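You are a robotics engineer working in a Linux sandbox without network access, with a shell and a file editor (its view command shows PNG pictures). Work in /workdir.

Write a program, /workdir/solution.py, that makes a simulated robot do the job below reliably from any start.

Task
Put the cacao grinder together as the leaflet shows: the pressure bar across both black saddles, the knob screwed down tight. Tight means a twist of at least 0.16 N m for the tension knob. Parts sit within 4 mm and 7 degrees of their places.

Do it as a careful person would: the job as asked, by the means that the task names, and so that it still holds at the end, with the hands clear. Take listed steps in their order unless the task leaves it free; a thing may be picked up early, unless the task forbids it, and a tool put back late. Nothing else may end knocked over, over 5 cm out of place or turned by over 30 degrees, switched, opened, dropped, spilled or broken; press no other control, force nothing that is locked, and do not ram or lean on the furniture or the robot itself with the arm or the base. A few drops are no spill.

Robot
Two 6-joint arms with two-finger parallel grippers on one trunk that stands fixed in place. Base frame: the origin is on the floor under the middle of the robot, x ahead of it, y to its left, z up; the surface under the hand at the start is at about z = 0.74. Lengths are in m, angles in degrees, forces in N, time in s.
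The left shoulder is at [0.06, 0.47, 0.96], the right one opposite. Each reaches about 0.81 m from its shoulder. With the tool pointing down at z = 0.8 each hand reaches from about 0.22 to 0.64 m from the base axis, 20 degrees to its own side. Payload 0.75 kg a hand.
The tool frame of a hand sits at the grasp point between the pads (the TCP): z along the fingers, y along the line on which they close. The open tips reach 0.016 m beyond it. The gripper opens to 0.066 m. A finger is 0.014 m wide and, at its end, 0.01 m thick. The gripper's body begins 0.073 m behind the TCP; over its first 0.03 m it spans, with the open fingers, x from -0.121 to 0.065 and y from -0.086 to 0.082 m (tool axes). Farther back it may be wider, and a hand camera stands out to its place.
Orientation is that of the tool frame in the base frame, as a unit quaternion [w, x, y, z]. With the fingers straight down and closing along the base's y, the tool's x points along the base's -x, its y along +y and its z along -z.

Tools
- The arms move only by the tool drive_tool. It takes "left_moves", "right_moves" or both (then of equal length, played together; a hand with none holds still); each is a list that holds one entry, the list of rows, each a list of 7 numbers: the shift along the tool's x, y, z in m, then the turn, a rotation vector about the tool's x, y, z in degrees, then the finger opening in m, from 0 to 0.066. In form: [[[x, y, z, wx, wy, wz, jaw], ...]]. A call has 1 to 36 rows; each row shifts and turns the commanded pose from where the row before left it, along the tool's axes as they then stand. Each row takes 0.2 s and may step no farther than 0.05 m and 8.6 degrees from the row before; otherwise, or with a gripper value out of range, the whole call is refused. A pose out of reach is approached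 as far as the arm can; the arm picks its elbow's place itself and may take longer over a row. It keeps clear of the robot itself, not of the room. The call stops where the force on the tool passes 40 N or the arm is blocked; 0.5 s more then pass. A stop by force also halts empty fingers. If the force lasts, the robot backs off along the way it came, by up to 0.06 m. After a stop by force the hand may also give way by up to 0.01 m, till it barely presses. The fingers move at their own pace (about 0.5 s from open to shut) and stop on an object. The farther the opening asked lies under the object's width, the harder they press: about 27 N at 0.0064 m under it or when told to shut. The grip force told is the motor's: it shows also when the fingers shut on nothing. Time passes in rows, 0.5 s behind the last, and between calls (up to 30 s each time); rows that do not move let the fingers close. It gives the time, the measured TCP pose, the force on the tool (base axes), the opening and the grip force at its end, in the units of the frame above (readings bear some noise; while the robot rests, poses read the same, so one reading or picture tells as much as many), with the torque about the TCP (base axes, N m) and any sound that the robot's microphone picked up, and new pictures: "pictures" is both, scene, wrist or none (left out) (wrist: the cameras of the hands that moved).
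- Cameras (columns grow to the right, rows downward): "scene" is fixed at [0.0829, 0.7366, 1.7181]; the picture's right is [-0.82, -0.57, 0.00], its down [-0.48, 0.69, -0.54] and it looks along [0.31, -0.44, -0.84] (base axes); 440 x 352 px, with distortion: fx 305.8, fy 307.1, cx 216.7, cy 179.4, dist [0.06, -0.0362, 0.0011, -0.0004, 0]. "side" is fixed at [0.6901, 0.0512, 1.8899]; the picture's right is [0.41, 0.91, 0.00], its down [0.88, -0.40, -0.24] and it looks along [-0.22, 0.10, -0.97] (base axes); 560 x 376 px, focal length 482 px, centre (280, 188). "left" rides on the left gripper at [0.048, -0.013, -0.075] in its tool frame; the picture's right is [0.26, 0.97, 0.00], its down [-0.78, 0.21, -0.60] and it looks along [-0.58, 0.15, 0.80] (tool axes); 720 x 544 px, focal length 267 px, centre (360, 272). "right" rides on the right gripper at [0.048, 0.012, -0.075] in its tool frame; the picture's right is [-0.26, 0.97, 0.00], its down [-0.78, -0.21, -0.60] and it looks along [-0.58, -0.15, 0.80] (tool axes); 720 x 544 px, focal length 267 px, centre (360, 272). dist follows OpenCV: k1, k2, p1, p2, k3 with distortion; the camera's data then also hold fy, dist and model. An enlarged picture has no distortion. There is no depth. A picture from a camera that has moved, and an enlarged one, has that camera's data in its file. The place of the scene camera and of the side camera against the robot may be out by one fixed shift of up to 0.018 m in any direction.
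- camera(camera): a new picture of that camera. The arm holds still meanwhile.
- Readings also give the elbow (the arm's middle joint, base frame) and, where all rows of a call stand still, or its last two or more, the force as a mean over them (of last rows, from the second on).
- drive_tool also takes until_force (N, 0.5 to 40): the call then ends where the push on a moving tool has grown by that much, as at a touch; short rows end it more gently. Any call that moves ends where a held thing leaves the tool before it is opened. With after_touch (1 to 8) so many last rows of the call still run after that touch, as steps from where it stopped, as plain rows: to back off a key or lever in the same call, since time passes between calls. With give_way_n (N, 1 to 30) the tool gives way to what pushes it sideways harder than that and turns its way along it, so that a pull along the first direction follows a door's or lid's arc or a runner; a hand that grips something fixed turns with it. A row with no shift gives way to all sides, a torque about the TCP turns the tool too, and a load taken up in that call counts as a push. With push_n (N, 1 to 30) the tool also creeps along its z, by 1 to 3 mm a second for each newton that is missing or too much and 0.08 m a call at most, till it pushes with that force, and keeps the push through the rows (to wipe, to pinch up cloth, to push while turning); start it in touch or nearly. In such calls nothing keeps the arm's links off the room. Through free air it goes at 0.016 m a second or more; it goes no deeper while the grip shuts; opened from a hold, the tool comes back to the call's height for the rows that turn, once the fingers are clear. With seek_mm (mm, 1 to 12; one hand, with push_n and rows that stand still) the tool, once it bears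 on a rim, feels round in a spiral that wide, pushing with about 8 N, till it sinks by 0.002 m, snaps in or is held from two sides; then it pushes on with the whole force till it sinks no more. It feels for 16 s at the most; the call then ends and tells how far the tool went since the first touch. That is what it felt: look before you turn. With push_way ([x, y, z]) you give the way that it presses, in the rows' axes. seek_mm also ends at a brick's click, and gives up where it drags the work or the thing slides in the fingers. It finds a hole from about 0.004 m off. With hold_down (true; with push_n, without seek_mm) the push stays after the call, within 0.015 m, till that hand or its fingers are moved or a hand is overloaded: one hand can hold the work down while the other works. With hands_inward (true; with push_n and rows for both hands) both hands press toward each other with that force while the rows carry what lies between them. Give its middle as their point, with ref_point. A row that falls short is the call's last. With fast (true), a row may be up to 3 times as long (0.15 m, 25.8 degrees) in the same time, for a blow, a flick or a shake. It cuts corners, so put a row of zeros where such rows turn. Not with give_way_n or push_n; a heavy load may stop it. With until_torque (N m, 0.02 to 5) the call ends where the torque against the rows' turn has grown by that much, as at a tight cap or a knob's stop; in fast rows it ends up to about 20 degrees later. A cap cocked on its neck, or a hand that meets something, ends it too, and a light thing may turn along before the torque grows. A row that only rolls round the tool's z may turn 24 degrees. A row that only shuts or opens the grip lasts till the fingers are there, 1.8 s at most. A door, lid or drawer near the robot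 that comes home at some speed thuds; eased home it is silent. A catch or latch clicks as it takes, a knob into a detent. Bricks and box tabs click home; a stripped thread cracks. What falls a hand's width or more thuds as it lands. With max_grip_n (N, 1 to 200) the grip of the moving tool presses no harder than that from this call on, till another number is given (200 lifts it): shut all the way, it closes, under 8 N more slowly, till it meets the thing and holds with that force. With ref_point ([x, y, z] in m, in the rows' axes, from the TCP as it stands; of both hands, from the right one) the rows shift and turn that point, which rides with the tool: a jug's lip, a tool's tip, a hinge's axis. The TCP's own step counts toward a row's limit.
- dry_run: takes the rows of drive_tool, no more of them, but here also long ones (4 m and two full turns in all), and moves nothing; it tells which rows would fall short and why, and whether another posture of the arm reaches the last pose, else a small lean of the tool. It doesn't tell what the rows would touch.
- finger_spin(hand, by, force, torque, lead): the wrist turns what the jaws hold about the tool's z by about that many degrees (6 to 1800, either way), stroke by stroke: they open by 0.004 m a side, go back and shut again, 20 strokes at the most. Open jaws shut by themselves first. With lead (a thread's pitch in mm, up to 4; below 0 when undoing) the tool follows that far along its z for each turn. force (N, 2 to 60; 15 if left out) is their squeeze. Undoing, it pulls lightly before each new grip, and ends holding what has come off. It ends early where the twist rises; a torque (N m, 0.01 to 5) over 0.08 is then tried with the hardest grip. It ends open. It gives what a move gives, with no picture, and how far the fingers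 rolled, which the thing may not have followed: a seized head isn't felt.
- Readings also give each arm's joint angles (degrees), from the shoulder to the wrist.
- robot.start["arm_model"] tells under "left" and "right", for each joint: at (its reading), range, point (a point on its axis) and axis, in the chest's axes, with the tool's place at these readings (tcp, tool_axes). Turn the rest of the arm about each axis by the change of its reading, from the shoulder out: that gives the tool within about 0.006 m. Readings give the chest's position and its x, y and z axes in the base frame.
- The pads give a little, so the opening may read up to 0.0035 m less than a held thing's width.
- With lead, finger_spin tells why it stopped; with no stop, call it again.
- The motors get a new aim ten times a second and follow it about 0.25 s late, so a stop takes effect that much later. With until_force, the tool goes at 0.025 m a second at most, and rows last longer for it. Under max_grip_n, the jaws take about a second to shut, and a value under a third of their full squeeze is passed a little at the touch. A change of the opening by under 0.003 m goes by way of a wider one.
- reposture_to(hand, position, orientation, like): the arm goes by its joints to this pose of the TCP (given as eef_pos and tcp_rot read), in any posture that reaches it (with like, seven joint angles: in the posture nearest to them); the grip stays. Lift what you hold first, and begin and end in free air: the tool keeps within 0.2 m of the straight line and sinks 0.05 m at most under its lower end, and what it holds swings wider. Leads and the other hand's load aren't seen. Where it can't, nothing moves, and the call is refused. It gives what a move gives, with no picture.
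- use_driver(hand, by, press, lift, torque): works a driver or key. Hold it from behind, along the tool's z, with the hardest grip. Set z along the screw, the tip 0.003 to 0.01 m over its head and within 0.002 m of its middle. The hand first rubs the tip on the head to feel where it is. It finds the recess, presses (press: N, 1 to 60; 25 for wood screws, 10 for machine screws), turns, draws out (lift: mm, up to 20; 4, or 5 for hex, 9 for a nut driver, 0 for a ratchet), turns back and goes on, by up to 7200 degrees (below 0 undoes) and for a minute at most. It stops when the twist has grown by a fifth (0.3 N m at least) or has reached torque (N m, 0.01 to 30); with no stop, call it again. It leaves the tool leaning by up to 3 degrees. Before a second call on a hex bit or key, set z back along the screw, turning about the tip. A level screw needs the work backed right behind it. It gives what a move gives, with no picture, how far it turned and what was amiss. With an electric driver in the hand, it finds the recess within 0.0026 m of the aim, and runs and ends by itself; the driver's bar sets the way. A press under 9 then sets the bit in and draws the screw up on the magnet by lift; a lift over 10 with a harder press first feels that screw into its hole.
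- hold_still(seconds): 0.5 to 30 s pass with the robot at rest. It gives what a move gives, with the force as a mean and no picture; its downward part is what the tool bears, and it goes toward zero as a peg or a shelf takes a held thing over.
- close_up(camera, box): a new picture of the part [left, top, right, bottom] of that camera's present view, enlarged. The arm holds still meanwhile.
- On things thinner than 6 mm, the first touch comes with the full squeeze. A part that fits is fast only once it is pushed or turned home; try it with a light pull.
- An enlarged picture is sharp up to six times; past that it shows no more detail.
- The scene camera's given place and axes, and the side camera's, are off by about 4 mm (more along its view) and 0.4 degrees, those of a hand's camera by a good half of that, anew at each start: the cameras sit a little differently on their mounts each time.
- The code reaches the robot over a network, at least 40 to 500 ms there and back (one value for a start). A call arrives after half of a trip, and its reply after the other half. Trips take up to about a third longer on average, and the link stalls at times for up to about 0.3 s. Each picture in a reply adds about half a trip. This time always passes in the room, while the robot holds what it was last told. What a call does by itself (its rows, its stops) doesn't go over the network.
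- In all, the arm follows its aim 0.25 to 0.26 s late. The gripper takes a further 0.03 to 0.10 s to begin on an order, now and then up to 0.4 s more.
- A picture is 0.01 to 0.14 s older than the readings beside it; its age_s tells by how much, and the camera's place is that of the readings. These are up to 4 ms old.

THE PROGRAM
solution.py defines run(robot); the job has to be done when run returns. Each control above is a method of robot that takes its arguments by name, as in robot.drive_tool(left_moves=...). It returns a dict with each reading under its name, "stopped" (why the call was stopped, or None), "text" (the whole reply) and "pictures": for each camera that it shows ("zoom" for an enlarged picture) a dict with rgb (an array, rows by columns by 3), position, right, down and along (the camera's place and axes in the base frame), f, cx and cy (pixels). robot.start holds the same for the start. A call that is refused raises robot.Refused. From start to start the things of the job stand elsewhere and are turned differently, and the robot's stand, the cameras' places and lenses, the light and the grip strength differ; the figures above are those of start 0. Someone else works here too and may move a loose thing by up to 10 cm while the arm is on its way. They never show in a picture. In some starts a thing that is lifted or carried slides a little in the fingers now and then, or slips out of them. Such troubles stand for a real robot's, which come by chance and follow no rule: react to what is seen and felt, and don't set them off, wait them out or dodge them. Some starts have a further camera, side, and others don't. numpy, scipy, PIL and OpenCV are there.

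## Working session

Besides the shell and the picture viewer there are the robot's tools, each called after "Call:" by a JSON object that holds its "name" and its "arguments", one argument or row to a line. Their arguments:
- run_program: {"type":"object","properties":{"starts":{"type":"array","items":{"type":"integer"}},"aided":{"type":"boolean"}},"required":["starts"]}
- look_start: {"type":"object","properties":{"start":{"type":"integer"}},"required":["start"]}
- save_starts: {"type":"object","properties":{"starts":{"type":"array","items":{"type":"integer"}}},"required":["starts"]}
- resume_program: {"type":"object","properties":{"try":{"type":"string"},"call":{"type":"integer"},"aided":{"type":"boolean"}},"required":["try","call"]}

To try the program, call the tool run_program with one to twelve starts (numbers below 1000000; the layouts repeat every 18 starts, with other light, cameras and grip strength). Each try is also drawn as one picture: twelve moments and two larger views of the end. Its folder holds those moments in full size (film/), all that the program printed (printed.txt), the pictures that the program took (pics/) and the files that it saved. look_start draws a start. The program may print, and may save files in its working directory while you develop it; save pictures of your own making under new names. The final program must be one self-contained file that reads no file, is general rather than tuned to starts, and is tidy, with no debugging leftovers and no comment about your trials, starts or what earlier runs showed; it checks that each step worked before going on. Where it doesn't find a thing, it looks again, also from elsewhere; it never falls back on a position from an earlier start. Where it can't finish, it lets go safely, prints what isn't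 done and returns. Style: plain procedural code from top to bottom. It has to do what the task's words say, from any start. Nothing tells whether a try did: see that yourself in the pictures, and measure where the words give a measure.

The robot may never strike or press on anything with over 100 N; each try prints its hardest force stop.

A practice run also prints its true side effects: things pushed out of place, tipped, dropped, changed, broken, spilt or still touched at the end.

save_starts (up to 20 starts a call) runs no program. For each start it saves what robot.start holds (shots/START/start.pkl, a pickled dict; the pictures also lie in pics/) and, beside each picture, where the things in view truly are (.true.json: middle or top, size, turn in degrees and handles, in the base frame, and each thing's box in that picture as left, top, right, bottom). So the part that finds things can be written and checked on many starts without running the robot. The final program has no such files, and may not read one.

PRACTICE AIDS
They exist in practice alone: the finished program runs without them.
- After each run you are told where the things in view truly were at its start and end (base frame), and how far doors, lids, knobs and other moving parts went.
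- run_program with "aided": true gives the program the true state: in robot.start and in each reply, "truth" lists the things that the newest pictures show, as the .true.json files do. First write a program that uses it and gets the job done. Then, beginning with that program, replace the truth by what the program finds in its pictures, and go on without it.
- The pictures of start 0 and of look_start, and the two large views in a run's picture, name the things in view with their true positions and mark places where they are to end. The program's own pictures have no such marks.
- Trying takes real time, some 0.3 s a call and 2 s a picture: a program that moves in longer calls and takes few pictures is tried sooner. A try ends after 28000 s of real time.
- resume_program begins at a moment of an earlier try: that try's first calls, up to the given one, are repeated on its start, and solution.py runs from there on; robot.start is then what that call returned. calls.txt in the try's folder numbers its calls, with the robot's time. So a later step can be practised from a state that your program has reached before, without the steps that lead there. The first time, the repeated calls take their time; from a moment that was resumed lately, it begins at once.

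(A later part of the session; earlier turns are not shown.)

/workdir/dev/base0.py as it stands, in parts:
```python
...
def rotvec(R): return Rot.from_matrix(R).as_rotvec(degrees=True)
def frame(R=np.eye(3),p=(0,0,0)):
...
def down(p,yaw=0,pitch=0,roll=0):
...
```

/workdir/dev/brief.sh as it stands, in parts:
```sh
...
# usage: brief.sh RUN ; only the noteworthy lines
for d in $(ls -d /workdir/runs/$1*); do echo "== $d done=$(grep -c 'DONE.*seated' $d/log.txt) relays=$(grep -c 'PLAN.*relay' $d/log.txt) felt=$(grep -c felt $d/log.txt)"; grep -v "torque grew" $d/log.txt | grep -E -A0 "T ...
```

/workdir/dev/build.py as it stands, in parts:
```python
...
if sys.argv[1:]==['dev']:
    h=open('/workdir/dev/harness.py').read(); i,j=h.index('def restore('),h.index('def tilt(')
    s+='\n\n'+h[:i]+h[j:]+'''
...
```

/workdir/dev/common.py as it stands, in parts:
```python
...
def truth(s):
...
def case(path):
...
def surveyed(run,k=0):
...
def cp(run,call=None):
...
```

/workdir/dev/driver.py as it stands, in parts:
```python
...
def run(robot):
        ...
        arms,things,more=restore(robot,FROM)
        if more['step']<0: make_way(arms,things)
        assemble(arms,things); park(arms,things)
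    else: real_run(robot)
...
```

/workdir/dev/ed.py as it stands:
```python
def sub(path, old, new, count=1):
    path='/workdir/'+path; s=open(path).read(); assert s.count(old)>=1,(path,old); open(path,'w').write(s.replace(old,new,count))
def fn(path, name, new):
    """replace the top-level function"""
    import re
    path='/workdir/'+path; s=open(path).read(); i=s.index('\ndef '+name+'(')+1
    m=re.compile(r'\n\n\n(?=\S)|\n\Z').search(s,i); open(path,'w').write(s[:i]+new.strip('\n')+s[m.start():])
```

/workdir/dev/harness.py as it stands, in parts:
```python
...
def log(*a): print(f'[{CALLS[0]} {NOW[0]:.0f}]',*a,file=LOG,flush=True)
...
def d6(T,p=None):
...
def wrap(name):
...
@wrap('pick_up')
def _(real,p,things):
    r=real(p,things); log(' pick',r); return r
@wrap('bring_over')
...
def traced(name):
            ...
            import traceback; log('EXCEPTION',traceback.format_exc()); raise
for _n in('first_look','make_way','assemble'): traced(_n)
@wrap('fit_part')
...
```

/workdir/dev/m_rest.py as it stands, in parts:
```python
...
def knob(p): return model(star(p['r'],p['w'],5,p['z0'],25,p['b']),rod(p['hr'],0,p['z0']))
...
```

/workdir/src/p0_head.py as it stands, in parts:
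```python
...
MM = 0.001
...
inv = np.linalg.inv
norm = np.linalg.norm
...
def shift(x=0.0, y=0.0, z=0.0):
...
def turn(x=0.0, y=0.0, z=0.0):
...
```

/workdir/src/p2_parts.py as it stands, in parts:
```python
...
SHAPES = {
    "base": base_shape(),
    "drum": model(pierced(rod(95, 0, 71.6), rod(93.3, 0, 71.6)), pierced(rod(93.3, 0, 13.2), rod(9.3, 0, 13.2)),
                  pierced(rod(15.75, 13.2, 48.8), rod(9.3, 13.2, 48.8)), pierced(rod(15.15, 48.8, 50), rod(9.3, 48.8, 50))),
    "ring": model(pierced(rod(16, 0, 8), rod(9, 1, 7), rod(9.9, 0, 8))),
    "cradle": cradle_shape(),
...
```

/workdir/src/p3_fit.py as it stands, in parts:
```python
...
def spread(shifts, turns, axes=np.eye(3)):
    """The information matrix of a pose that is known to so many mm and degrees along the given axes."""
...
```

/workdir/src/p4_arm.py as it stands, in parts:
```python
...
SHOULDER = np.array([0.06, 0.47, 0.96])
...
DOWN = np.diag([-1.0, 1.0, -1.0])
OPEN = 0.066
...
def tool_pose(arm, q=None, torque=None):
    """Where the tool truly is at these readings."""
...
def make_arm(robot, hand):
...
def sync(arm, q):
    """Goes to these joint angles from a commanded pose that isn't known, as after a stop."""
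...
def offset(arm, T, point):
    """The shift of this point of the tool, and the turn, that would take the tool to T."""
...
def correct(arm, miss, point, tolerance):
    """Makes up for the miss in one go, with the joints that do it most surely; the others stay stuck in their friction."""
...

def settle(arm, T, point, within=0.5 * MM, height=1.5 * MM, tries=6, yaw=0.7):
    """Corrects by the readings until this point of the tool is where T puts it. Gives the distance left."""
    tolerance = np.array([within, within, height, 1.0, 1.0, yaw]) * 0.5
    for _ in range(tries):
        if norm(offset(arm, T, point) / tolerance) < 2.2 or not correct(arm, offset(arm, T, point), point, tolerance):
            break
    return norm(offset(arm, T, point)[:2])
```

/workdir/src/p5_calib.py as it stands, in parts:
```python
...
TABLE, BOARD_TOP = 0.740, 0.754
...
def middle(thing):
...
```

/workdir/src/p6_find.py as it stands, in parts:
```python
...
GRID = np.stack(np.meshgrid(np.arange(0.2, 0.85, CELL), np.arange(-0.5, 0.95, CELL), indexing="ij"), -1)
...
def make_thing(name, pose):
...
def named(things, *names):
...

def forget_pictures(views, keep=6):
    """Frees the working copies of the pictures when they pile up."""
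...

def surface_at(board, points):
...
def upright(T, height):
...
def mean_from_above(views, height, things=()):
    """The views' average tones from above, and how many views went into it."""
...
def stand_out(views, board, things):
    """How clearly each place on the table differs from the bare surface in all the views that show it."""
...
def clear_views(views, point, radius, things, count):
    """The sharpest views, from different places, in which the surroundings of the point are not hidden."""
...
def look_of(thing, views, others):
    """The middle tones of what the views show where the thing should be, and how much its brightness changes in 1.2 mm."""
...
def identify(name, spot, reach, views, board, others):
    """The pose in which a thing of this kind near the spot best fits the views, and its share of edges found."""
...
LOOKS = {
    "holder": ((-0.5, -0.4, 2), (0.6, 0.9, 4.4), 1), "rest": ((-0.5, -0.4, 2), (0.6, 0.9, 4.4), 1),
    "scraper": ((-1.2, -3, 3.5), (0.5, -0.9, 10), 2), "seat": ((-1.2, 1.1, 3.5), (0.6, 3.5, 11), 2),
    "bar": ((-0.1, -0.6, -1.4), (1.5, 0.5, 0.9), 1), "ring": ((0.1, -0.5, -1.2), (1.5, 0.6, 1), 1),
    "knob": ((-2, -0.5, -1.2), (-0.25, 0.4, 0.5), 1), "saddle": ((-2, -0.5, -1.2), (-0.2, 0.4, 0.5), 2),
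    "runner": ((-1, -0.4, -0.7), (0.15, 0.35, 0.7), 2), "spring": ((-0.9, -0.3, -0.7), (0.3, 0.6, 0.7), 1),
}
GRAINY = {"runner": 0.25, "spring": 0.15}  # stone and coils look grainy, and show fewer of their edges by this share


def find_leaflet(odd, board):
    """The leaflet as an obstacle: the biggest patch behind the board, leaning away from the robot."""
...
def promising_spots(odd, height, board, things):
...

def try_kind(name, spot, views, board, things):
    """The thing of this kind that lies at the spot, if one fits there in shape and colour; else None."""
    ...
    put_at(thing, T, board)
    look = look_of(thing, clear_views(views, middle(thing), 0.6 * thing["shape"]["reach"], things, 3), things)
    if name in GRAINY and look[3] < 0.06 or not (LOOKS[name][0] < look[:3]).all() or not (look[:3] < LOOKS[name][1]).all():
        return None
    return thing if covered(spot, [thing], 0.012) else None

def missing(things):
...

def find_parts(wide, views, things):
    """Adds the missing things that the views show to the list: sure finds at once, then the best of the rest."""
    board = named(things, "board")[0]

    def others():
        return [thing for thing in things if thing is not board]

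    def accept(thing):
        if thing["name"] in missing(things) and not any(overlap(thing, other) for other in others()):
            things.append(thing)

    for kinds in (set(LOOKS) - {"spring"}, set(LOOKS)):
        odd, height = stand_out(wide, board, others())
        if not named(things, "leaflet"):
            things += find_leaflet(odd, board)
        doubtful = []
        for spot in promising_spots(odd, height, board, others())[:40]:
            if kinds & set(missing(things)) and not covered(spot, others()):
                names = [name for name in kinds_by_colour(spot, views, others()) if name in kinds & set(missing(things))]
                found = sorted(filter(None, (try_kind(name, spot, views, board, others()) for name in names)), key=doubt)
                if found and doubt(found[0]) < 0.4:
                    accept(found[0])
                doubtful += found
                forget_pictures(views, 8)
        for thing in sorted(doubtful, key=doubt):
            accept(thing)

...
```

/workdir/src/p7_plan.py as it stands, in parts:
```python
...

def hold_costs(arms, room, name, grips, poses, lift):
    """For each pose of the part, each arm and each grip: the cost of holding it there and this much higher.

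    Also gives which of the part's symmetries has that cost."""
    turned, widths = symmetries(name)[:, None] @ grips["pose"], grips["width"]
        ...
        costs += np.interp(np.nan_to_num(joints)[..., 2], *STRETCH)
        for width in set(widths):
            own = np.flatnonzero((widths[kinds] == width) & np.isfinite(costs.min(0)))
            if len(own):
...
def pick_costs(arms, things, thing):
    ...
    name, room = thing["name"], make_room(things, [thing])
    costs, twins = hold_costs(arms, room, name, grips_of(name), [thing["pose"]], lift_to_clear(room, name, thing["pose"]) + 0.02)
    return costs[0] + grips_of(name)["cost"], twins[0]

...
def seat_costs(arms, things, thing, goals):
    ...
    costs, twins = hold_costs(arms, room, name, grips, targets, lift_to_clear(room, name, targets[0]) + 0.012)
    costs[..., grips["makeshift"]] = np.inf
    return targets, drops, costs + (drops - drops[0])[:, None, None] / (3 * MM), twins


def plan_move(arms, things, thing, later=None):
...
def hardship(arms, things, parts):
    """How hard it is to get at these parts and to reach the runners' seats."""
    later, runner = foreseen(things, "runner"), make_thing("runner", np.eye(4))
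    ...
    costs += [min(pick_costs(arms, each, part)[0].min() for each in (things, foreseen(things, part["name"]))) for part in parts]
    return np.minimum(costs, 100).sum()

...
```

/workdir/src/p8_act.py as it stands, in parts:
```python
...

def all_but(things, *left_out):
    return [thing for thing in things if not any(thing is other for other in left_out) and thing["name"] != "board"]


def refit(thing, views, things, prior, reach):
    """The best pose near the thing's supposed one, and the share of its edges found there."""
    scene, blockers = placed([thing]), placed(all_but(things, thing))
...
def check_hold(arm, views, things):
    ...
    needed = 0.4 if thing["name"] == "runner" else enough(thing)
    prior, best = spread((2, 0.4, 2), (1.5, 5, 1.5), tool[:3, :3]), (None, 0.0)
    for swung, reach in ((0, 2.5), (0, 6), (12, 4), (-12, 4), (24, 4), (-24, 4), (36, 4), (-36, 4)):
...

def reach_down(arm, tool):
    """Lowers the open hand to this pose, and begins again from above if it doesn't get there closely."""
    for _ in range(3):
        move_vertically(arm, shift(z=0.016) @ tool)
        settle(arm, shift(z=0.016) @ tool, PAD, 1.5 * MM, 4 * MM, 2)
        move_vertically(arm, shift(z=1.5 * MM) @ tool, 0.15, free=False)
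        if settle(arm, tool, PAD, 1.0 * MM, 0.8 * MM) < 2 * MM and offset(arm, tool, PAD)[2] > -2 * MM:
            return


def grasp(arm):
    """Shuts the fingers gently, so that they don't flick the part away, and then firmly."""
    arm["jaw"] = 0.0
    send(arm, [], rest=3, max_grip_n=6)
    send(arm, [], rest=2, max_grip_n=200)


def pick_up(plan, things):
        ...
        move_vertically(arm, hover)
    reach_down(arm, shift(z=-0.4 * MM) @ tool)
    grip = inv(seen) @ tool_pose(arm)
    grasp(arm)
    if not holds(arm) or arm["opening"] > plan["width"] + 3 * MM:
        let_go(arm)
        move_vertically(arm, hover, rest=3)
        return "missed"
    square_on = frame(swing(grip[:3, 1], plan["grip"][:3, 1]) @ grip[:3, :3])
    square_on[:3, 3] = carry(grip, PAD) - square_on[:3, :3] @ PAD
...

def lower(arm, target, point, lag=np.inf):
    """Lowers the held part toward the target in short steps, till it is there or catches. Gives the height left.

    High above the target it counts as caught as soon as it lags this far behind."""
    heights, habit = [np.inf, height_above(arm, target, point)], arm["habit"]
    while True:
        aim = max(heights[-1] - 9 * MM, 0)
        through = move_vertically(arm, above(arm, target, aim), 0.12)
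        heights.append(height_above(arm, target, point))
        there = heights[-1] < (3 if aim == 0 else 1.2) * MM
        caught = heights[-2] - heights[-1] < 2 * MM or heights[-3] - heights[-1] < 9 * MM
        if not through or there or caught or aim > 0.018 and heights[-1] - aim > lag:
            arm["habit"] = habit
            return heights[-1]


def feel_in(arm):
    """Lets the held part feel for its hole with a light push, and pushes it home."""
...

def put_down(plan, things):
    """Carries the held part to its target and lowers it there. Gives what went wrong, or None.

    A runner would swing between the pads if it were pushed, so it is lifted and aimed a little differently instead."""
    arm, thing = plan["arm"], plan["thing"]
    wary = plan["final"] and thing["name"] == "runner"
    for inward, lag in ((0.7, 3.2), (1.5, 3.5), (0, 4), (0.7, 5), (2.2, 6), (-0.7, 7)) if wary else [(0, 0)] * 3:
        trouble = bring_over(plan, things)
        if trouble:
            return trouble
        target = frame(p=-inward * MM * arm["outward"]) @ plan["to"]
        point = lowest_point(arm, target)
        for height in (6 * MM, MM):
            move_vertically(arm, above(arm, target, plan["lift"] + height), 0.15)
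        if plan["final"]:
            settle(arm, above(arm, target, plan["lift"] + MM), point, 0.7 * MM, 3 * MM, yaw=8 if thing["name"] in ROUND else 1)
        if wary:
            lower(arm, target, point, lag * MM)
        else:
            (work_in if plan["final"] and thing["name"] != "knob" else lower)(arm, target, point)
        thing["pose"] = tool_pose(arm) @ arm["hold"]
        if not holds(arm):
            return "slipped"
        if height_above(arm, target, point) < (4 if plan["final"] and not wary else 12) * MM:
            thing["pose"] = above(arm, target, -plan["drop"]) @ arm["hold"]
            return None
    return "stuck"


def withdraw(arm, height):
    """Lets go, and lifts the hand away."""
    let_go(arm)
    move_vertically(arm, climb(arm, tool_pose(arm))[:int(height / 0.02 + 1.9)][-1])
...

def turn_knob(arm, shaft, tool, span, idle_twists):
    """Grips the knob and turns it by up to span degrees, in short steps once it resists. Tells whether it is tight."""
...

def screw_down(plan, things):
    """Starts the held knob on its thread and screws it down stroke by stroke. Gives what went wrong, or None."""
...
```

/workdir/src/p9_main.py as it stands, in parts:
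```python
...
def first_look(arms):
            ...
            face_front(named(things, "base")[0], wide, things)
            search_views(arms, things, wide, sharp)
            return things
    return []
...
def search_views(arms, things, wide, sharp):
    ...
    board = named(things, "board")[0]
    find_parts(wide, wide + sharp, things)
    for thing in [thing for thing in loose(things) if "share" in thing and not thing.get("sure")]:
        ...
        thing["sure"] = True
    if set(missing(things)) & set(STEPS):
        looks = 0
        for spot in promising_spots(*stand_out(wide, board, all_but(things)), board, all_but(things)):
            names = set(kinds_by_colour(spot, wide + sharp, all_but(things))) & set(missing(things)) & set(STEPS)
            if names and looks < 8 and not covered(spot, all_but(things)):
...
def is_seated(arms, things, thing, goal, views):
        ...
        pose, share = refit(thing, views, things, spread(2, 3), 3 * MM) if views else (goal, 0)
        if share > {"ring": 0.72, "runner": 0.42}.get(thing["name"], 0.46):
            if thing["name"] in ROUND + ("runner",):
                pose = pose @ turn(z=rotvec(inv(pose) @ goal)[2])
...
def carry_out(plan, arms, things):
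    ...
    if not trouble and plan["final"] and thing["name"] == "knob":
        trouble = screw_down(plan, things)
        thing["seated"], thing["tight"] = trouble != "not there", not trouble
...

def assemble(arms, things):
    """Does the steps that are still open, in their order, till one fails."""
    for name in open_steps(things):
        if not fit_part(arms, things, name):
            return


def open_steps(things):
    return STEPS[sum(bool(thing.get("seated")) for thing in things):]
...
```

```bash
cd /workdir; cat > dev/k4.py <<'E'
from common import *
arms,wide,sharp,things=surveyed('038_start25')
print([(a['grey'],a['vivid']) for a in arms])
things=[t for t in things if t['name'] not in('holder','rest')]; board=named(things,'board')[0]; others=[t for t in things if t is not board]
odd,height=stand_out(wide,board,others)
for spot in promising_spots(odd,height,board,others)[:12]:
    names=kinds_by_colour(spot,wide+sharp,others); print((spot*1000).round(),names)
    for n in set(names)&{'holder','rest'}:
        s,T=identify(n,spot,0.006+SHAPES[n]['reach'],wide+sharp,board,others); th={**make_thing(n,T)}
        print('   ',n,round(s,2),(middle(th)*1000).round(),look_of(th,clear_views(wide+sharp,middle(th),0.6*th['shape']['reach'],others,3),others))
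for n,c in(('holder',(0.619,-0.11)),('rest',(0.404,0.547))):
    spot=np.r_[c,BOARD_TOP]; s,T=identify(n,spot,0.02,wide+sharp,board,others); th=make_thing(n,T); print(n,s,middle(th),look_of(th,clear_views(wide+sharp,middle(th),0.6*th['shape']['reach'],others,3),others))
E
cd dev; python k4.py; grep -E "INSPECT|FOUND" ../runs/038_start25/log.txt | head -8 | cut -c1-200
```

```text
[(array([4.9  , 0.035, 0.12 ], dtype=float32), array([1.   , 0.144, 0.144], dtype=float32)), (array([5.101, 0.025, 0.135], dtype=float32), array([1.   , 0.144, 0.144], dtype=float32))]
[ 647. -104.  754.] ['holder', 'rest']
    holder 0.37 [ 622. -124.  774.] [0.063 0.343 2.944 0.008]
    rest 0.27 [641. -13. 751.] [-0.109  0.963 -0.277  0.007]
[398. 535. 754.] ['holder', 'rest']
    holder 0.34 [403. 513. 782.] [0.139 0.384 3.059 0.01 ]
    rest 0.55 [362. 545. 759.] [ 0.125  1.081 -0.013  0.004]
[413. 589. 754.] ['holder', 'rest']
    holder 0.38 [405. 578. 773.] [0.077 0.411 3.159 0.009]
    rest 0.64 [361. 545. 765.] [ 0.123  1.081 -0.011  0.005]
[449. 733. 740.] ['bar', 'ring', 'knob', 'saddle', 'runner', 'spring']
[467. 673. 740.] ['bar', 'ring', 'knob', 'saddle', 'runner', 'spring']
[ 659. -170.  740.] ['bar', 'knob', 'saddle', 'runner', 'spring']
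[ 626. -170.  740.] ['holder', 'rest', 'bar', 'knob', 'saddle', 'runner', 'spring']
    holder 0.67 [ 619. -110.  774.] [0.088 0.347 3.115 0.009]
    rest 0.19 [ 619. -110.  763.] [-0.049  0.414  2.436  0.009]
[593. 670. 754.] ['knob', 'saddle', 'runner', 'spring']
[362. 670. 740.] ['bar', 'knob', 'saddle', 'runner', 'spring']
[335. 460. 740.] ['bar', 'ring', 'knob', 'saddle', 'runner', 'spring']
[548. 640. 754.] []
[401. 136. 754.] []
holder 0.6717573250934866 [ 0.619 -0.11   0.774] [0.086 0.347 3.114 0.009]
rest 0.6011493770615912 [0.404 0.547 0.757] [0.113 0.37  3.281 0.011]
[82 113] FOUND ['leaf [851 250] 0.00', 'scra [ 577 -175] 0.78', 'runn [430 414] 0.43', 'bar [391 234] 0.64', 'seat [358 379] 0.79', 'scra [ 453 -119] 0.82', 'knob [368 -36] 0.79', 'seat [342 437] 0.73
[90 152] INSPECT [391. 234. 754.] ['bar'] -> [('bar', array([391., 236., 757.]), np.float64(0.65))]
[99 166] INSPECT [443. 741. 740.] ['runner'] -> [('runner', array([447., 769., 766.]), np.float64(0.37))]
[347 758] FOUND ['runn [472  27] 0.47', 'rest [403 548] 0.72'] missing []
[559 1150] FOUND ['scra [ 582 -192] 0.50'] missing []
[567 1163] INSPECT [ 582. -192.  740.] ['scraper'] -> [('scraper', array([ 582., -193.,  754.]), np.float64(0.67))]
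[637 1298] FOUND ['bar [390 235] 0.68'] missing []
[763 1547] FOUND [] missing ['seat']
```

```bash
cd /workdir; python - <<'E'
import sys; sys.path.insert(0,'dev')
from ed import *
sub('src/p6_find.py','''    "holder": ((-0.5, -0.4, 2), (0.6, 0.9, 4.4), 1), "rest": ((-0.5, -0.4, 2), (0.6, 0.9, 4.4), 1),
''','')
sub('src/p6_find.py','''GRAINY = {''','''WOOD = (-0.5, -0.4, 1.6), (0.6, 0.9, 4.4)
GRAINY = {''')
sub('src/p6_find.py','''def find_leaflet(''','''def find_fixtures(wide, views, things):
    """Adds the holder and the rest as obstacles. They are the two big patches of wood."""
    board, found = named(things, "board")[0], []
    image = mean_from_above(wide, BOARD_TOP + 0.015, all_but(things))[0]
    wooden = cv2.morphologyEx(np.uint8(((WOOD[0] < image) & (image < WOOD[1])).all(-1)), cv2.MORPH_OPEN, np.ones((5, 5)))
    _, labels, stats, _ = cv2.connectedComponentsWithStats(wooden)
    for label, name in itertools.product(1 + np.argsort(-stats[1:, 4])[:3], ("holder", "rest")):
        spot = np.r_[GRID[labels == label].mean(0), BOARD_TOP]
        if surface_at(board, spot) == BOARD_TOP:
            found.append((*identify(name, spot, 0.02, views, board, all_but(things)), name))
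    for share, T, name in sorted(found, key=lambda option: -option[0]):
        if share > 0.3 and not named(things, name) and not covered(T[:3, 3], all_but(things)):
            things.append(make_thing(name, upright(T, BOARD_TOP)))


def find_leaflet(''')
# move all_but next to named
sub('src/p8_act.py','''def all_but(things, *left_out):
    return [thing for thing in things if not any(thing is other for other in left_out) and thing["name"] != "board"]


''','')
sub('src/p6_find.py','''def forget_pictures(''','''def all_but(things, *left_out):
    """The things that stand on the board or the table, apart from these."""
    return [thing for thing in things if not any(thing is other for other in left_out) and thing["name"] != "board"]


def forget_pictures(''')
fn('src/p6_find.py','find_parts','''
def find_parts(wide, views, things):
    """Adds the missing parts that the views show to the list: sure finds at once, then the best of the rest."""
    board = named(things, "board")[0]

    def accept(thing):
        if thing["name"] in missing(things) and not any(overlap(thing, other) for other in all_but(things)):
            things.append(thing)

    for kinds in (set(LOOKS) - {"spring"}, set(LOOKS)):
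        odd, height = stand_out(wide, board, all_but(things))
        if not named(things, "leaflet"):
            things += find_leaflet(odd, board)
        doubtful = []
        for spot in promising_spots(odd, height, board, all_but(things))[:40]:
            others, wanted = all_but(things), kinds & set(missing(things))
            if wanted and not covered(spot, others):
                names = [name for name in kinds_by_colour(spot, views, others) if name in wanted]
                found = sorted(filter(None, (try_kind(name, spot, views, board, others) for name in names)), key=doubt)
                if found and doubt(found[0]) < 0.4:
                    accept(found[0])
                doubtful += found
                forget_pictures(views, 8)
        for thing in sorted(doubtful, key=doubt):
            accept(thing)
''')
sub('src/p9_main.py','''            search_views(arms, things, wide, sharp)
            return things''','''            find_fixtures(wide, wide + sharp, things)
            search_views(arms, things, wide, sharp)
            return things''')
sub('src/p9_main.py','''if set(missing(things)) & set(STEPS):''','''if missing(things):''')
sub('src/p9_main.py',''' & set(missing(things)) & set(STEPS)''',''' & set(missing(things))''')
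E
cat > dev/k5.py <<'E'
from common import *
for r in sys.argv[1:]:
    r=os.path.basename(r); arms,wide,sharp,things=surveyed(r); s=int(r.split('start')[1])
    things=named(things,'base','drum','cradle','board'); t0=time.time(); real=identify; S=[]
    def identify(n,*a):
        x=real(n,*a); S.append(f'{n[0]}{x[0]:.2f}'); return x
    find_fixtures(wide,wide+sharp,things); identify=real
    T={t['name'].split()[-1]:t for t in truth(s)}
    print(r,[(t['name'],((middle(t)-T[t['name']]['centre'])*1000).round()[:2].tolist() if t['name'] in T else '?',round((rotvec(t['pose'])[2]-T[t['name']]['yaw']+90)%180-90) if t['name'] in T else '') for t in things[4:]],' '.join(S),round(time.time()-t0),flush=True)
E
cd dev; (python k5.py ../runs/03[56]_* > /tmp/o1 2>&1 & python k5.py ../runs/03[78]_* > /tmp/o2 2>&1; wait); cat /tmp/o1 /tmp/o2
```

```text
035_start0 [('rest', '?', ''), ('holder', [-10.0, -6.0], 0)]  6
035_start17 [('holder', [3.0, -1.0], 0), ('rest', '?', '')]  5
035_start4 [('holder', [1.0, -6.0], 0), ('rest', '?', '')]  6
035_start6 [('holder', '?', ''), ('rest', '?', '')]  5
035_start9 [('rest', '?', ''), ('holder', '?', '')]  5
036_start1 []  3
036_start17 [('holder', [4.0, 0.0], 1), ('rest', '?', '')]  5
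036_start5 [('holder', '?', ''), ('rest', '?', '')]  4
036_start7 [('rest', '?', ''), ('holder', [-0.0, 2.0], 0)]  4
036_start9 [('rest', '?', ''), ('holder', '?', '')]  4
037_start1 [('rest', '?', ''), ('holder', '?', '')]  7
037_start10 [('rest', [2.0, 4.0], 0), ('holder', '?', '')]  5
037_start2 [('rest', '?', ''), ('holder', [6.0, -1.0], 0)]  6
037_start3 [('rest', '?', ''), ('holder', '?', '')]  5
037_start7 [('rest', '?', ''), ('holder', [-0.0, 2.0], 0)]  5
038_start19 [('rest', '?', ''), ('holder', '?', '')]  5
038_start25 [('holder', [0.0, 2.0], 0), ('rest', '?', '')]  4
038_start26 [('holder', [4.0, -0.0], 1), ('rest', '?', '')]  4
038_start28 [('holder', '?', ''), ('rest', [2.0, 4.0], 0)]  4
038_start29 [('holder', '?', ''), ('rest', '?', '')]  4
```

```bash
cd /workdir; cat > dev/k6.py <<'E'
from common import *
ims=[]
for r in ('036_start1','038_start25'):
    arms,wide,sharp,things=surveyed(r); things=named(things,'base','drum','cradle','board')
    image=mean_from_above(wide,BOARD_TOP+0.015,all_but(things))[0]
    print([(a['grey'],a['vivid']) for a in arms])
    for c in ((0.558,-0.2),(0.378,0.468),(0.619,-0.11)): print(c,image[norm(GRID-c,axis=-1)<0.012].mean(0))
    w=((WOOD[0]<image)&(image<WOOD[1])).all(-1)
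    ims.append(np.hstack([np.uint8(np.clip(128+image*[80,50,25],0,255)),np.uint8(255*np.dstack([w]*3))]))
cv2.imwrite('/tmp/a.png',np.vstack(ims))
E
cd dev; python k6.py; head -8 ../runs/036_start1/log.txt | cut -c1-200
```

```text
[(array([4.917, 0.024, 0.054], dtype=float32), array([1.   , 0.142, 0.142], dtype=float32)), (array([5.037, 0.009, 0.157], dtype=float32), array([1.   , 0.142, 0.142], dtype=float32))]
(0.558, -0.2) [0.083 0.145 2.096]
(0.378, 0.468) [-0.132  0.572  1.433]
(0.619, -0.11) [ 0.147  0.825 -0.095]
[(array([4.9  , 0.035, 0.12 ], dtype=float32), array([1.   , 0.144, 0.144], dtype=float32)), (array([5.101, 0.025, 0.135], dtype=float32), array([1.   , 0.144, 0.144], dtype=float32))]
(0.558, -0.2) [-0.1   -0.207  0.413]
(0.378, 0.468) [0.049 0.977 0.356]
(0.619, -0.11) [0.147 0.414 3.401]
[39 44] board end 610
[43 52] board end 610
[77 90] SURVEY
[77 90] BIG [('cradle', array([552., -54.]), np.int64(18), 18), ('base', array([524., 163.]), np.int64(16), 16), ('drum', array([551., 466.]), np.int64(9), 9), ('board', array([484., 164.]), np.int64(
[77 90] FOUND ['leaf [816 186] 0.00', 'hold [ 558 -200] 0.62', 'rest [378 468] 0.66', 'scra [ 529 -273] 0.66', 'seat [681 154] 0.79', 'runn [349 306] 0.41', 'knob [321 223] 0.81', 'runn [322 425] 0.37
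[78 124]   travel left True [-1.4  0.4  3.8] [-0.3 -0.3  0.1] q [ 26.   5. 129. -20.  56. -57.]
[80 124]   look_at [322. 425. 764.] 43 2
[81 128]   travel left True [-2.9  1.5  0.1] [-0.1  0.2  0. ] q [ 44.  28. 115. -35.  77. -31.]
```

View /tmp/a.png

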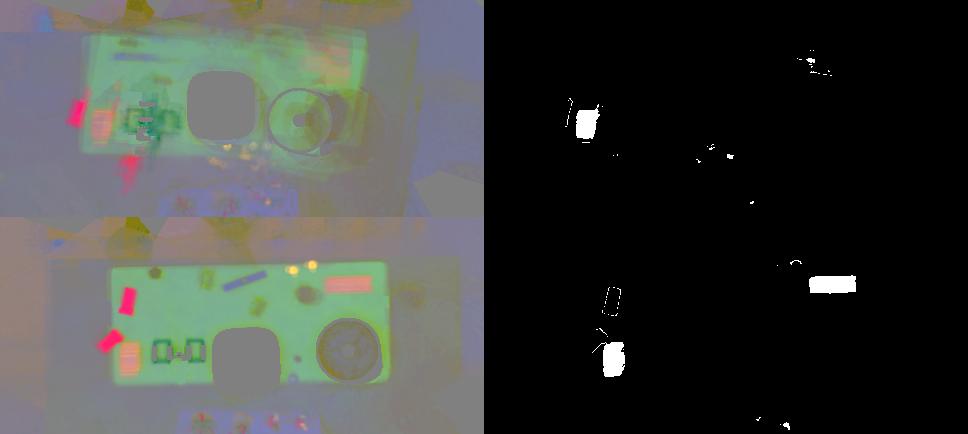

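```bash
cd /workdir; python - <<'E'
import sys; sys.path.insert(0,'dev')
from ed import *
sub('src/p6_find.py','(0.6, 0.9, 4.4)\n','(0.6, 0.9, 5)\n')
# settle stops pressing
sub('src/p4_arm.py','''def settle(''','''def push(arm):
    """How hard the hand pushes down; the joints' friction alone accounts for up to about 8 N."""
    return arm["reply"][arm["hand"] + "_wrist_force"][2] + 9.81 * arm["load"]


def settle(''')
fn('src/p4_arm.py','settle','''
def settle(arm, T, point, within=0.5 * MM, height=1.5 * MM, tries=6, yaw=0.7):
    """Corrects by the readings until this point of the tool is where T puts it, or bears on something.

    Gives the distance left."""
    tolerance = np.array([within, within, height, 1.0, 1.0, yaw]) * 0.5
    for _ in range(tries):
        miss = offset(arm, T, point)
        if norm(miss / tolerance) < 2.2 or miss[2] < 0 and push(arm) > 16 or not correct(arm, miss, point, tolerance):
            break
    return norm(offset(arm, T, point)[:2])
''')
fn('src/p8_act.py','reach_down','''
def reach_down(arm, tool):
    """Lowers the open hand to this pose, from above again if it doesn't get there closely. Tells whether it is down."""
    for _ in range(3):
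        move_vertically(arm, shift(z=0.016) @ tool)
        if offset(arm, tool, PAD)[2] < -0.026 and push(arm) > 12:
            return False
        settle(arm, shift(z=0.016) @ tool, PAD, 1.5 * MM, 4 * MM, 2)
        move_vertically(arm, shift(z=1.5 * MM) @ tool, 0.15, free=False)
        aside, bears = settle(arm, tool, PAD, 1.0 * MM, 0.8 * MM), push(arm) > 16
        if bears:
            sync(arm, arm["q"])
        if aside < (3 if bears else 2) * MM and offset(arm, tool, PAD)[2] > -(4.5 if bears else 2) * MM:
            break
    return offset(arm, tool, PAD)[2] > -6 * MM
''')
sub('src/p8_act.py','''    reach_down(arm, shift(z=-0.4 * MM) @ tool)
    grip = inv(seen) @ tool_pose(arm)
    grasp(arm)
    if not holds(arm) or arm["opening"] > plan["width"] + 3 * MM:
        let_go(arm)
        move_vertically(arm, hover, rest=3)
        return "missed"
''','''    down = reach_down(arm, shift(z=-0.4 * MM) @ tool)
    grip = inv(seen) @ tool_pose(arm)
    if down:
        grasp(arm)
    if not holds(arm) or arm["opening"] > plan["width"] + 3 * MM:
        thing["failed grips"] = thing.get("failed grips", []) + [tool]
        let_go(arm)
        move_vertically(arm, hover, rest=3)
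        return "missed"
    thing["failed grips"] = []
''')
sub('src/p7_plan.py','''def hold_costs(arms, room, name, grips, poses, lift):''','''def hold_costs(arms, room, name, grips, poses, lift, shunned=()):''')
sub('src/p7_plan.py','''    Also gives which of the part's symmetries has that cost."""''','''    Also gives which of the part's symmetries has that cost. A hand turned like a shunned one costs more."""''')
sub('src/p7_plan.py','''        for width in set(widths):
''','''        costs += sum(4 * ((tools * tool)[:, :3, :3].sum((1, 2)) > 2.85) for tool in shunned)
        for width in set(widths):
''')
sub('src/p7_plan.py','''    costs, twins = hold_costs(arms, room, name, grips_of(name), [thing["pose"]], lift_to_clear(room, name, thing["pose"]) + 0.02)
''','''    lift = lift_to_clear(room, name, thing["pose"]) + 0.02
    costs, twins = hold_costs(arms, room, name, grips_of(name), [thing["pose"]], lift, thing.get("failed grips", ()))
''')
sub('src/p7_plan.py','''    costs[..., grips["makeshift"]] = np.inf
''','''    costs[..., grips["makeshift"]] = np.inf
    if name == "knob":  # a slanting hand can turn it only a little way
        costs += np.interp(np.degrees(np.arccos(-grips["pose"][:, 2, 2].clip(-1, 1))), (0, 25, 60), (0, 5, 25))
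''')
sub('src/p8_act.py','''    prior, best = spread((2, 0.4, 2), (1.5, 5, 1.5), tool[:3, :3]), (None, 0.0)''',
'''    prior, best = spread((2, 0.4, 2), (1.5, 1.5 if thing["name"] == "knob" else 5, 1.5), tool[:3, :3]), (None, 0.0)''')
fn('src/p8_act.py','lower','''
def lower(arm, target, point, lag=np.inf):
    """Lowers the held part toward the target in short steps, till it is there or catches. Gives the height left.

    High above the target it counts as caught as soon as it lags this far behind."""
    heights, habit, halts = [np.inf, height_above(arm, target, point)], arm["habit"], 0
    while True:
        aim = max(heights[-1] - 9 * MM, 0)
        through = move_vertically(arm, above(arm, target, aim), 0.12)
        heights.append(height_above(arm, target, point))
        there = heights[-1] < (3 if aim == 0 else 1.2) * MM
        halts = halts + 1 if heights[-2] - heights[-1] < 2 * MM or heights[-3] - heights[-1] < 9 * MM else 0
        caught = halts > (0 if push(arm) > 8.5 else 2) or aim > 0.018 and heights[-1] - aim > lag
        if not through or there or caught:
            arm["habit"] = habit
            return heights[-1]
''')
fn('src/p8_act.py','work_in','''
def astray(arm, target, point):
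    return norm(offset(arm, above(arm, target, 0), point)[:2])


def work_in(arm, target, point, lift):
    """Lowers the held part onto its seat from this high. Where it catches, it is aimed anew or feels its way."""
    height = lower(arm, target, point)
    if height > lift - 0.012 and astray(arm, target, point) > 1.5 * MM:
        move_vertically(arm, above(arm, target, height + 5 * MM), 0.15)
        settle(arm, above(arm, target, height + 3 * MM), point, 0.7 * MM, 2 * MM, yaw=2)
        height = lower(arm, target, point)
    while height > 3 * MM and holds(arm):
        feel_in(arm)
        if not 3 * MM < height_above(arm, target, point) < height - 4 * MM or astray(arm, target, point) > 10 * MM:
            break
        height = lower(arm, target, point)


def is_home(plan, things, target, point):
    """Whether the held part has gone down into its seat, and not beside it. The cradle may have turned to take it in."""
    arm, carrier = plan["arm"], seats(plan["thing"]["name"], things)[1]
    if height_above(arm, target, point) > 4 * MM:
        return False
    on_carrier = inv(carrier["pose"]) @ target
    if astray(arm, target, point) > 5 * MM and carrier["name"] == "cradle":
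        check_carrier(carrier, [take_picture(arm)], things)
    return astray(arm, carrier["pose"] @ on_carrier, point) < 6 * MM
''')
fn('src/p8_act.py','put_down','''
def put_down(plan, things):
    """Carries the held part to its target and lowers it there. Gives what went wrong, or None.

    A runner would swing between the pads if it were pushed, so it is lifted and aimed a little differently instead."""
    arm, thing = plan["arm"], plan["thing"]
    wary = plan["final"] and thing["name"] == "runner"
    for inward, lag in ((0.7, 3.2), (1.5, 3.5), (0, 4), (0.7, 5), (2.2, 6), (-0.7, 7)) if wary else [(0, np.inf)] * 4:
        trouble = bring_over(plan, things)
        if trouble:
            return trouble
        target = frame(p=-inward * MM * arm["outward"]) @ plan["to"]
        point = lowest_point(arm, target)
        for height in (6 * MM, MM):
            move_vertically(arm, above(arm, target, plan["lift"] + height), 0.15)
        if plan["final"]:
            settle(arm, above(arm, target, plan["lift"] + MM), point, 0.7 * MM, 3 * MM, yaw=8 if thing["name"] in ROUND else 1)
        if wary or not plan["final"]:
            home = lower(arm, target, point, lag * MM) < 12 * MM
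        elif thing["name"] == "knob":
            home = lower(arm, target, point) < 6 * MM and start_thread(arm, target, things)
        else:
            work_in(arm, target, point, plan["lift"])
            home = is_home(plan, things, target, point)
        thing["pose"] = tool_pose(arm) @ arm["hold"]
        if not holds(arm):
            return "slipped"
        if home:
            thing["pose"] = above(arm, target, -plan["drop"]) @ arm["hold"]
            return None
    return "stuck"
''')
sub('src/p8_act.py','''def turn_knob(''','''def start_thread(arm, target, things):
    """Presses the held knob on the shaft's tip and turns it. Tells by a light pull whether the thread has taken it."""
    shaft, tool = named(things, "base")[0]["pose"], above(arm, target, -7 * MM)
    move_vertically(arm, tool, 0.1, free=False)
    first, last = sweep(arm, make_room(things, [arm["held"]]), shaft, tool)
    stroke(arm, shaft, tool, 0, np.clip(last - first + 12, -300, -12), until_torque=0.3)
    pressed = tool_pose(arm)
    for pull in np.arange(5, 18, 4) * MM:
        move_vertically(arm, shift(z=pull) @ pressed, 0.15, free=False)
        risen = (tool_pose(arm) - pressed)[2, 3]
        if risen > 7 * MM or pull - risen > 8 * MM:
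            break
    if risen < 7 * MM:
        sync(arm, arm["q"])
    return risen < 7 * MM


def turn_knob(''')
fn('src/p8_act.py','screw_down','''
def screw_down(arms, arm, knob, things):
    """Screws the started knob down stroke by stroke. Gives what went wrong, or None."""
    base, room = named(things, "base")[0], make_room(things, [knob])
    grips = [shift(z=0.019) @ turn(y=tilt) @ frame(DOWN) @ shift(z=-0.008) for tilt in (0, 10, -10, 20, -20, 30, -30, 40, -40)]
    tight, height, idle_twists = False, THREAD_START, [twist(arm)]
    for _ in range(40):
        yaw = rotvec(upright(inv(base["pose"]) @ tool_pose(arm) @ arm["hold"], 0))[2]
        knob["pose"] = base["pose"] @ shift(z=max(height - 0.5 * MM, THREAD_END)) @ turn(z=yaw)
        withdraw(arm, 0.02)
        options = [(*sweep(each, room, base["pose"], knob["pose"] @ grip), each, grip) for each in arms for grip in grips]
        first, last, arm, grip = max(options, key=lambda option: min(option[0] - option[1], 130))
        tool, arm["width"], arm["jaw"] = knob["pose"] @ turn(z=first) @ grip, GRIPS["knob"][0][2] * MM, OPEN
        park(arms, things, but=arm)
        if not travel(arm, things, shift(z=0.022) @ tool):
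            return "no way"
        pose, share = refit(knob, [take_picture(arm, corners_of(knob))], things, spread(2, (1.5, 1.5, 20)), 3 * MM)
        if share < enough(knob):
            return "not there"
        tool = shift(z=(pose - knob["pose"])[2, 3]) @ tool
        knob["pose"], height, arm["hold"] = pose, (inv(base["pose"]) @ pose)[2, 3], inv(tool) @ pose
        if tight:
            return None if height < THREAD_END + 2.5 * MM else "jammed"
        move_vertically(arm, tool, 0.15, free=False)
        settle(arm, tool, np.array([0, 0, 0.008]), 1.0 * MM, 2 * MM, 3, 3)
        pressed = shift(z=-5 * MM * (height > THREAD_START - 0.7 * MM)) @ tool
        tight = turn_knob(arm, base["pose"], pressed, min(first - last, 330), idle_twists)
    withdraw(arm, HOVER)
    return "not tight"
''')
sub('src/p9_main.py','trouble = screw_down(plan, things)','trouble = screw_down(arms, arm, thing, things)')
sub('dev/harness.py','''def _(real,p,things):
    r=real(p,things); log('SCREW',r,d6(inv(named(things,'base')[0]['pose'])@p['thing']['pose'])); return r''','''def _(real,arms,arm,knob,things):
    r=real(arms,arm,knob,things); log('SCREW',r,d6(inv(named(things,'base')[0]['pose'])@knob['pose'])); return r
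@wrap('start_thread')
def _(real,*a):
    r=real(*a); log(' THREAD',r); return r
@wrap('is_home')
def _(real,p,things,target,point):
    r=real(p,things,target,point); log(' home' if r else ' NOT HOME',round(astray(p['arm'],target,point)*1000,1)); return r
@wrap('find_fixtures')
def _(real,w,v,things):
    real(w,v,things); log('FIXTURES',[(t['name'],(middle(t)*1000).round()) for t in named(things,'holder','rest')])''')
E
sed -i 's/SCREW|LAY DOWN/SCREW|THREAD F|NOT HOME|LAY DOWN/' dev/brief.sh
cat > dev/k7.py <<'E'
from common import *
import collections
R=collections.defaultdict(list)
for run in sorted(glob.glob('/workdir/runs/03[78]*')):
    run=os.path.basename(run); A,_=cp(run)
    for f in sorted(glob.glob(f'/workdir/runs/{run}/cases/*seated_*')):
        views,things,more=case(f[len('/workdir/runs/'):-4]); th=things[more['index']]
        if th['name'] not in LOOKS or th['pose'][2,3]<0.83: continue
        views[0]['arm']=A[views[0]['hand']=='right']
        T,s=refit(th,views,things,spread(2,3),3*MM); th['pose']=T
        R[th['name']].append((s,*look_of(th,views,all_but(things,th))[:3],run[2:]+'/'+os.path.basename(f)[:3]))
for n,L in R.items():
    L.sort(); M=np.array([l[:4] for l in L]); print(n,len(L),'min',M.min(0).round(2),'max',M.max(0).round(2),LOOKS[n][:2])
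    for l in L[:3]: print('    ',np.array(l[:4]).round(2),l[4])
E
cd dev; python k7.py
```

```text
ring 9 min [ 0.81  0.32 -0.05 -0.43] max [0.91 0.58 0.08 0.21] ((0.1, -0.5, -1.2), (1.5, 0.6, 1))
     [0.81 0.39 0.03 0.09] 8_start19/231
     [0.83 0.32 0.04 0.1 ] 8_start26/144
     [0.84 0.44 0.06 0.18] 7_start1/175
runner 18 min [ 0.51 -0.61 -0.14 -0.29] max [ 0.66 -0.12 -0.1   0.01] ((-1, -0.4, -0.7), (0.15, 0.35, 0.7))
     [ 0.51 -0.3  -0.12 -0.17] 8_start25/322
     [ 0.52 -0.18 -0.1   0.01] 7_start7/581
     [ 0.54 -0.14 -0.1  -0.03] 7_start7/267
saddle 19 min [ 0.57 -0.83 -0.12 -0.56] max [ 0.88 -0.12 -0.02 -0.14] ((-2, -0.5, -1.2), (-0.2, 0.4, 0.5))
     [ 0.57 -0.64 -0.09 -0.4 ] 8_start26/341
     [ 0.6  -0.31 -0.02 -0.16] 7_start7/601
     [ 0.61 -0.34 -0.09 -0.43] 8_start29/311
scraper 18 min [ 0.49 -0.73 -1.95 -3.12] max [ 0.85  0.06 -0.06  7.06] ((-1.2, -3, 3.5), (0.5, -0.9, 10))
     [ 0.49  0.06 -0.06 -3.12] 8_start25/627
     [ 0.69 -0.02 -1.64  5.28] 8_start28/558
     [ 0.71 -0.69 -1.84  6.7 ] 8_start19/518
bar 9 min [ 0.56  0.29 -0.18 -0.72] max [ 0.74  0.71 -0.05 -0.23] ((-0.1, -0.6, -1.4), (1.5, 0.5, 0.9))
     [ 0.56  0.48 -0.14 -0.54] 8_start29/453
     [ 0.61  0.52 -0.13 -0.55] 8_start19/694
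     [ 0.63  0.29 -0.09 -0.4 ] 8_start26/595
seat 17 min [ 0.23 -0.62 -0.11 -0.67] max [0.94 0.2  2.52 8.25] ((-1.2, 1.1, 3.5), (0.6, 3.5, 11))
     [ 0.23  0.2  -0.11 -0.67] 8_start25/753
     [ 0.83 -0.41  2.4   7.94] 8_start29/642
     [ 0.85 -0.48  2.33  7.83] 8_start29/551
spring 9 min [ 0.64 -0.47 -0.    0.14] max [ 0.78 -0.15  0.04  0.36] ((-0.9, -0.3, -0.7), (0.3, 0.6, 0.7))
     [ 0.64 -0.3   0.03  0.33] 8_start29/590
     [ 0.67 -0.47  0.    0.36] 8_start19/755
     [ 0.67 -0.43  0.01  0.24] 8_start28/659
```

```bash
cd /workdir; python - <<'E'
import sys; sys.path.insert(0,'dev')
from ed import *
sub('src/p6_find.py','''def try_kind(''','''def has_its_colour(thing, views, others, margin=0.0):
    look, (low, high, _) = look_of(thing, views, others), LOOKS[thing["name"]]
    grainy = look[3] > 0.06 - margin
    return (look[:3] + margin > low).all() and (look[:3] - margin < high).all() and (grainy or thing["name"] not in GRAINY)


def try_kind(''')
sub('src/p6_find.py','''    look = look_of(thing, clear_views(views, middle(thing), 0.6 * thing["shape"]["reach"], things, 3), things)
    if name in GRAINY and look[3] < 0.06 or not (LOOKS[name][0] < look[:3]).all() or not (look[:3] < LOOKS[name][1]).all():
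        return None
    return thing if covered(spot, [thing], 0.012) else None''','''    views = clear_views(views, middle(thing), 0.6 * thing["shape"]["reach"], things, 3)
    return thing if has_its_colour(thing, views, things) and covered(spot, [thing], 0.012) else None''')
sub('src/p9_main.py','''        if share > {"ring": 0.72, "runner": 0.42}.get(thing["name"], 0.46):
''','''        coloured = thing["name"] not in LOOKS or has_its_colour({**thing, "pose": pose}, views, all_but(things, thing), 0.6)
        if coloured and share > {"ring": 0.72, "runner": 0.42}.get(thing["name"], 0.46):
''')
sub('src/p8_act.py','''        if share < enough(knob):
            return "not there"
        tool =''','''        pose = pose if share > enough(knob) else knob["pose"]
        tool =''')
sub('src/p8_act.py','''min(first - last, 330), idle_twists)
    withdraw(arm, HOVER)
    return "not tight"''','''min(first - last, 330), idle_twists)
        if not holds(arm):
            break
    trouble = "not tight" if holds(arm) else "not there"
    withdraw(arm, HOVER)
    return trouble''')
fn('src/p9_main.py','run','''
def work(arms, things):
    """Does what is left of the job, and ends with the hands empty and clear."""
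    for arm in arms:
        sync(arm, arm["q"])
        if arm["held"]:
            lay_down(arm, arms, things)
    if not things:
        things += first_look(arms)
    if things:
        if open_steps(things) == STEPS:
            make_way(arms, things)
        for name in open_steps(things):
            if not fit_part(arms, things, name):
                break
        park(arms, things)


def run(robot):
    arms, things = [make_arm(robot, hand) for hand in ("left", "right")], []
    for _ in range(4):
        try:
            work(arms, things)
            break
        except (robot.Refused, ValueError, IndexError) as error:
            print("Interrupted:", error)
    if open_steps(things):
        print("Not done: these parts are not fitted:", ", ".join(open_steps(things)))
    elif not named(things, "knob")[0].get("tight"):
        print("Not done: the knob is not tight.")
    else:
        print("The grinder is put together and its knob is tight.")
''')
sub('src/p9_main.py','''def assemble(arms, things):
    """Does the steps that are still open, in their order, till one fails."""
    for name in open_steps(things):
        if not fit_part(arms, things, name):
            return


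''','')
sub('dev/harness.py',"for _n in('first_look','make_way','assemble'): traced(_n)","traced('work')")
sub('dev/driver.py',"""        if more['step']<0: make_way(arms,things)
        assemble(arms,things); park(arms,things)""","        work(arms,things)")
sub('src/p7_plan.py','''    return np.minimum(costs, 100).sum()''','''    stretch = norm((named(things, "base")[0]["pose"][:3, 3] - SHOULDER)[:2])
    return np.minimum(costs, 100).sum() + 200 * max(stretch - 0.51, 0)''')
sub('src/p7_plan.py','"""How hard it is to get at these parts and to reach the runners\' seats."""','"""How hard it is to get at these parts, to reach the runners\' seats and to work over the shaft."""')
E
cat dev/g11.py; cat dev/g1.py
```

```text
from common import *
for run in sys.argv[1:]:
    arms,things=cp(run); t0=time.time(); base=named(things,'base')[0]
    later,hit,tool=plan_pull(arms,things)
    print(run,f'{time.time()-t0:.0f}s',((named(later,'base')[0]['pose']-base['pose'])[:2,3]*1000).round(),[t['name'] for t in hit],[(t['name'],pick_costs(arms,later,t)[0].min().round()) for t in loose(things) if t['name']!='drum' and pick_costs(arms,later,t)[0].min()>9],flush=True)
from common import *
def tilt(T): return round(np.degrees(np.arccos(min(1,-T[2,2]))))*(1 if T[2,0]>0 else -1)
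def show(p): return f"{p['arm']['hand'][0]}{p['cost']:.0f} {tilt(p['from']@p['grip'])}/{tilt(p['to']@p['grip'])}"
def lay(p,b):
    x=p['thing']; x['pose']=shift(z=-p['drop'])@p['to']
    if not p['final']:
        sh=x['shape']; N=ConvexHull(sh['corners']).equations[:,:3]@x['pose'][:3,:3].T
        if x['name'] in('seat','ring','spring'): N=np.array([x['pose'][:3,2],-x['pose'][:3,2]])
        x['pose']=resting(sh,swing(N[N[:,2].argmin()],-UP)@x['pose'][:3,:3],middle(x),BOARD_TOP)
for s in map(int,sys.argv[1:]):
    arms,things=layout(s) if s<100 else cp(f'036_start{s-100}'); t0=time.time(); L=[]; b=named(things,'board')[0]; base=named(things,'base')[0]
    r=plan_pull(arms,things)
    if r[2] is not None:
        later,hit,tool=r; L.append(f"PULL {((named(later,'base')[0]['pose']-base['pose'])[:2,3]*1000).round()} {tilt(tool)} q{rough_joints(arms[0],tool).round()}")
        for x in hit:
            p=plan_move(arms,things,x,foreseen(later,x['name'])); L.append('CLEAR '+x['name']+' '+show(p)); lay(p,b)
        base['pose']=named(later,'base')[0]['pose']
    t1=time.time()-t0
    for k in range(5):
        p=plan_fetch(arms,things)
        if not p: break
        L.append('FETCH '+p['thing']['name']+' '+show(p)); lay(p,b)
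    t2=time.time()-t0
    for name in STEPS:
        for k in range(5):
            p=min((plan_move(arms,things,x) for x in loose(things,name)),key=lambda p:p['cost'])
            x=p['thing']
            if not np.isfinite(p['cost']): L.append(f'{name} FAIL@{(middle(x)*1000).round()}'); x['pose']=seats(name,things)[0][0]; break
            if p['cost']>4 or k: L.append(f"{name[:3] if k==0 else '>'} {show(p)}")
            lay(p,b)
            if p['final']: break
        x['seated']=True
    print(s,f'{t1:.0f}/{t2:.0f}/{time.time()-t0:.0f}s',' '.join(L),flush=True)
```

```bash
cd /workdir/dev; (python g1.py 12 15 > /tmp/o1 2>&1 & python g11.py 038_start25 038_start19 > /tmp/o2 2>&1; wait); cat /tmp/o1 /tmp/o2; cd ..; python dev/build.py dev; python -m pyflakes solution.py 2>/dev/null | head
```

```text
12 9/19/53s dru l4 45/45 scr l5 41/-45 scr r10 41/41 > l3 41/-45 kno l6 -23/-22
15 21/28/74s PULL [-32.  56.] 45 q[ 20.  28. 109.  75.  27.  72.] cra l5 45/45 sad l7 -45/-45 sad l13 -38/-38 > l1 0/0 scr l5 -41/45 scr r9 26/26 > l3 41/-45 spr l8 38/38
038_start25 50s [-101.   27.] ['saddle'] [('saddle', np.float64(inf)), ('bar', np.float64(inf))]
038_start19 52s [-82. -22.] [] [('seat', np.float64(17.0)), ('scraper', np.float64(inf))]
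2765 lines
```

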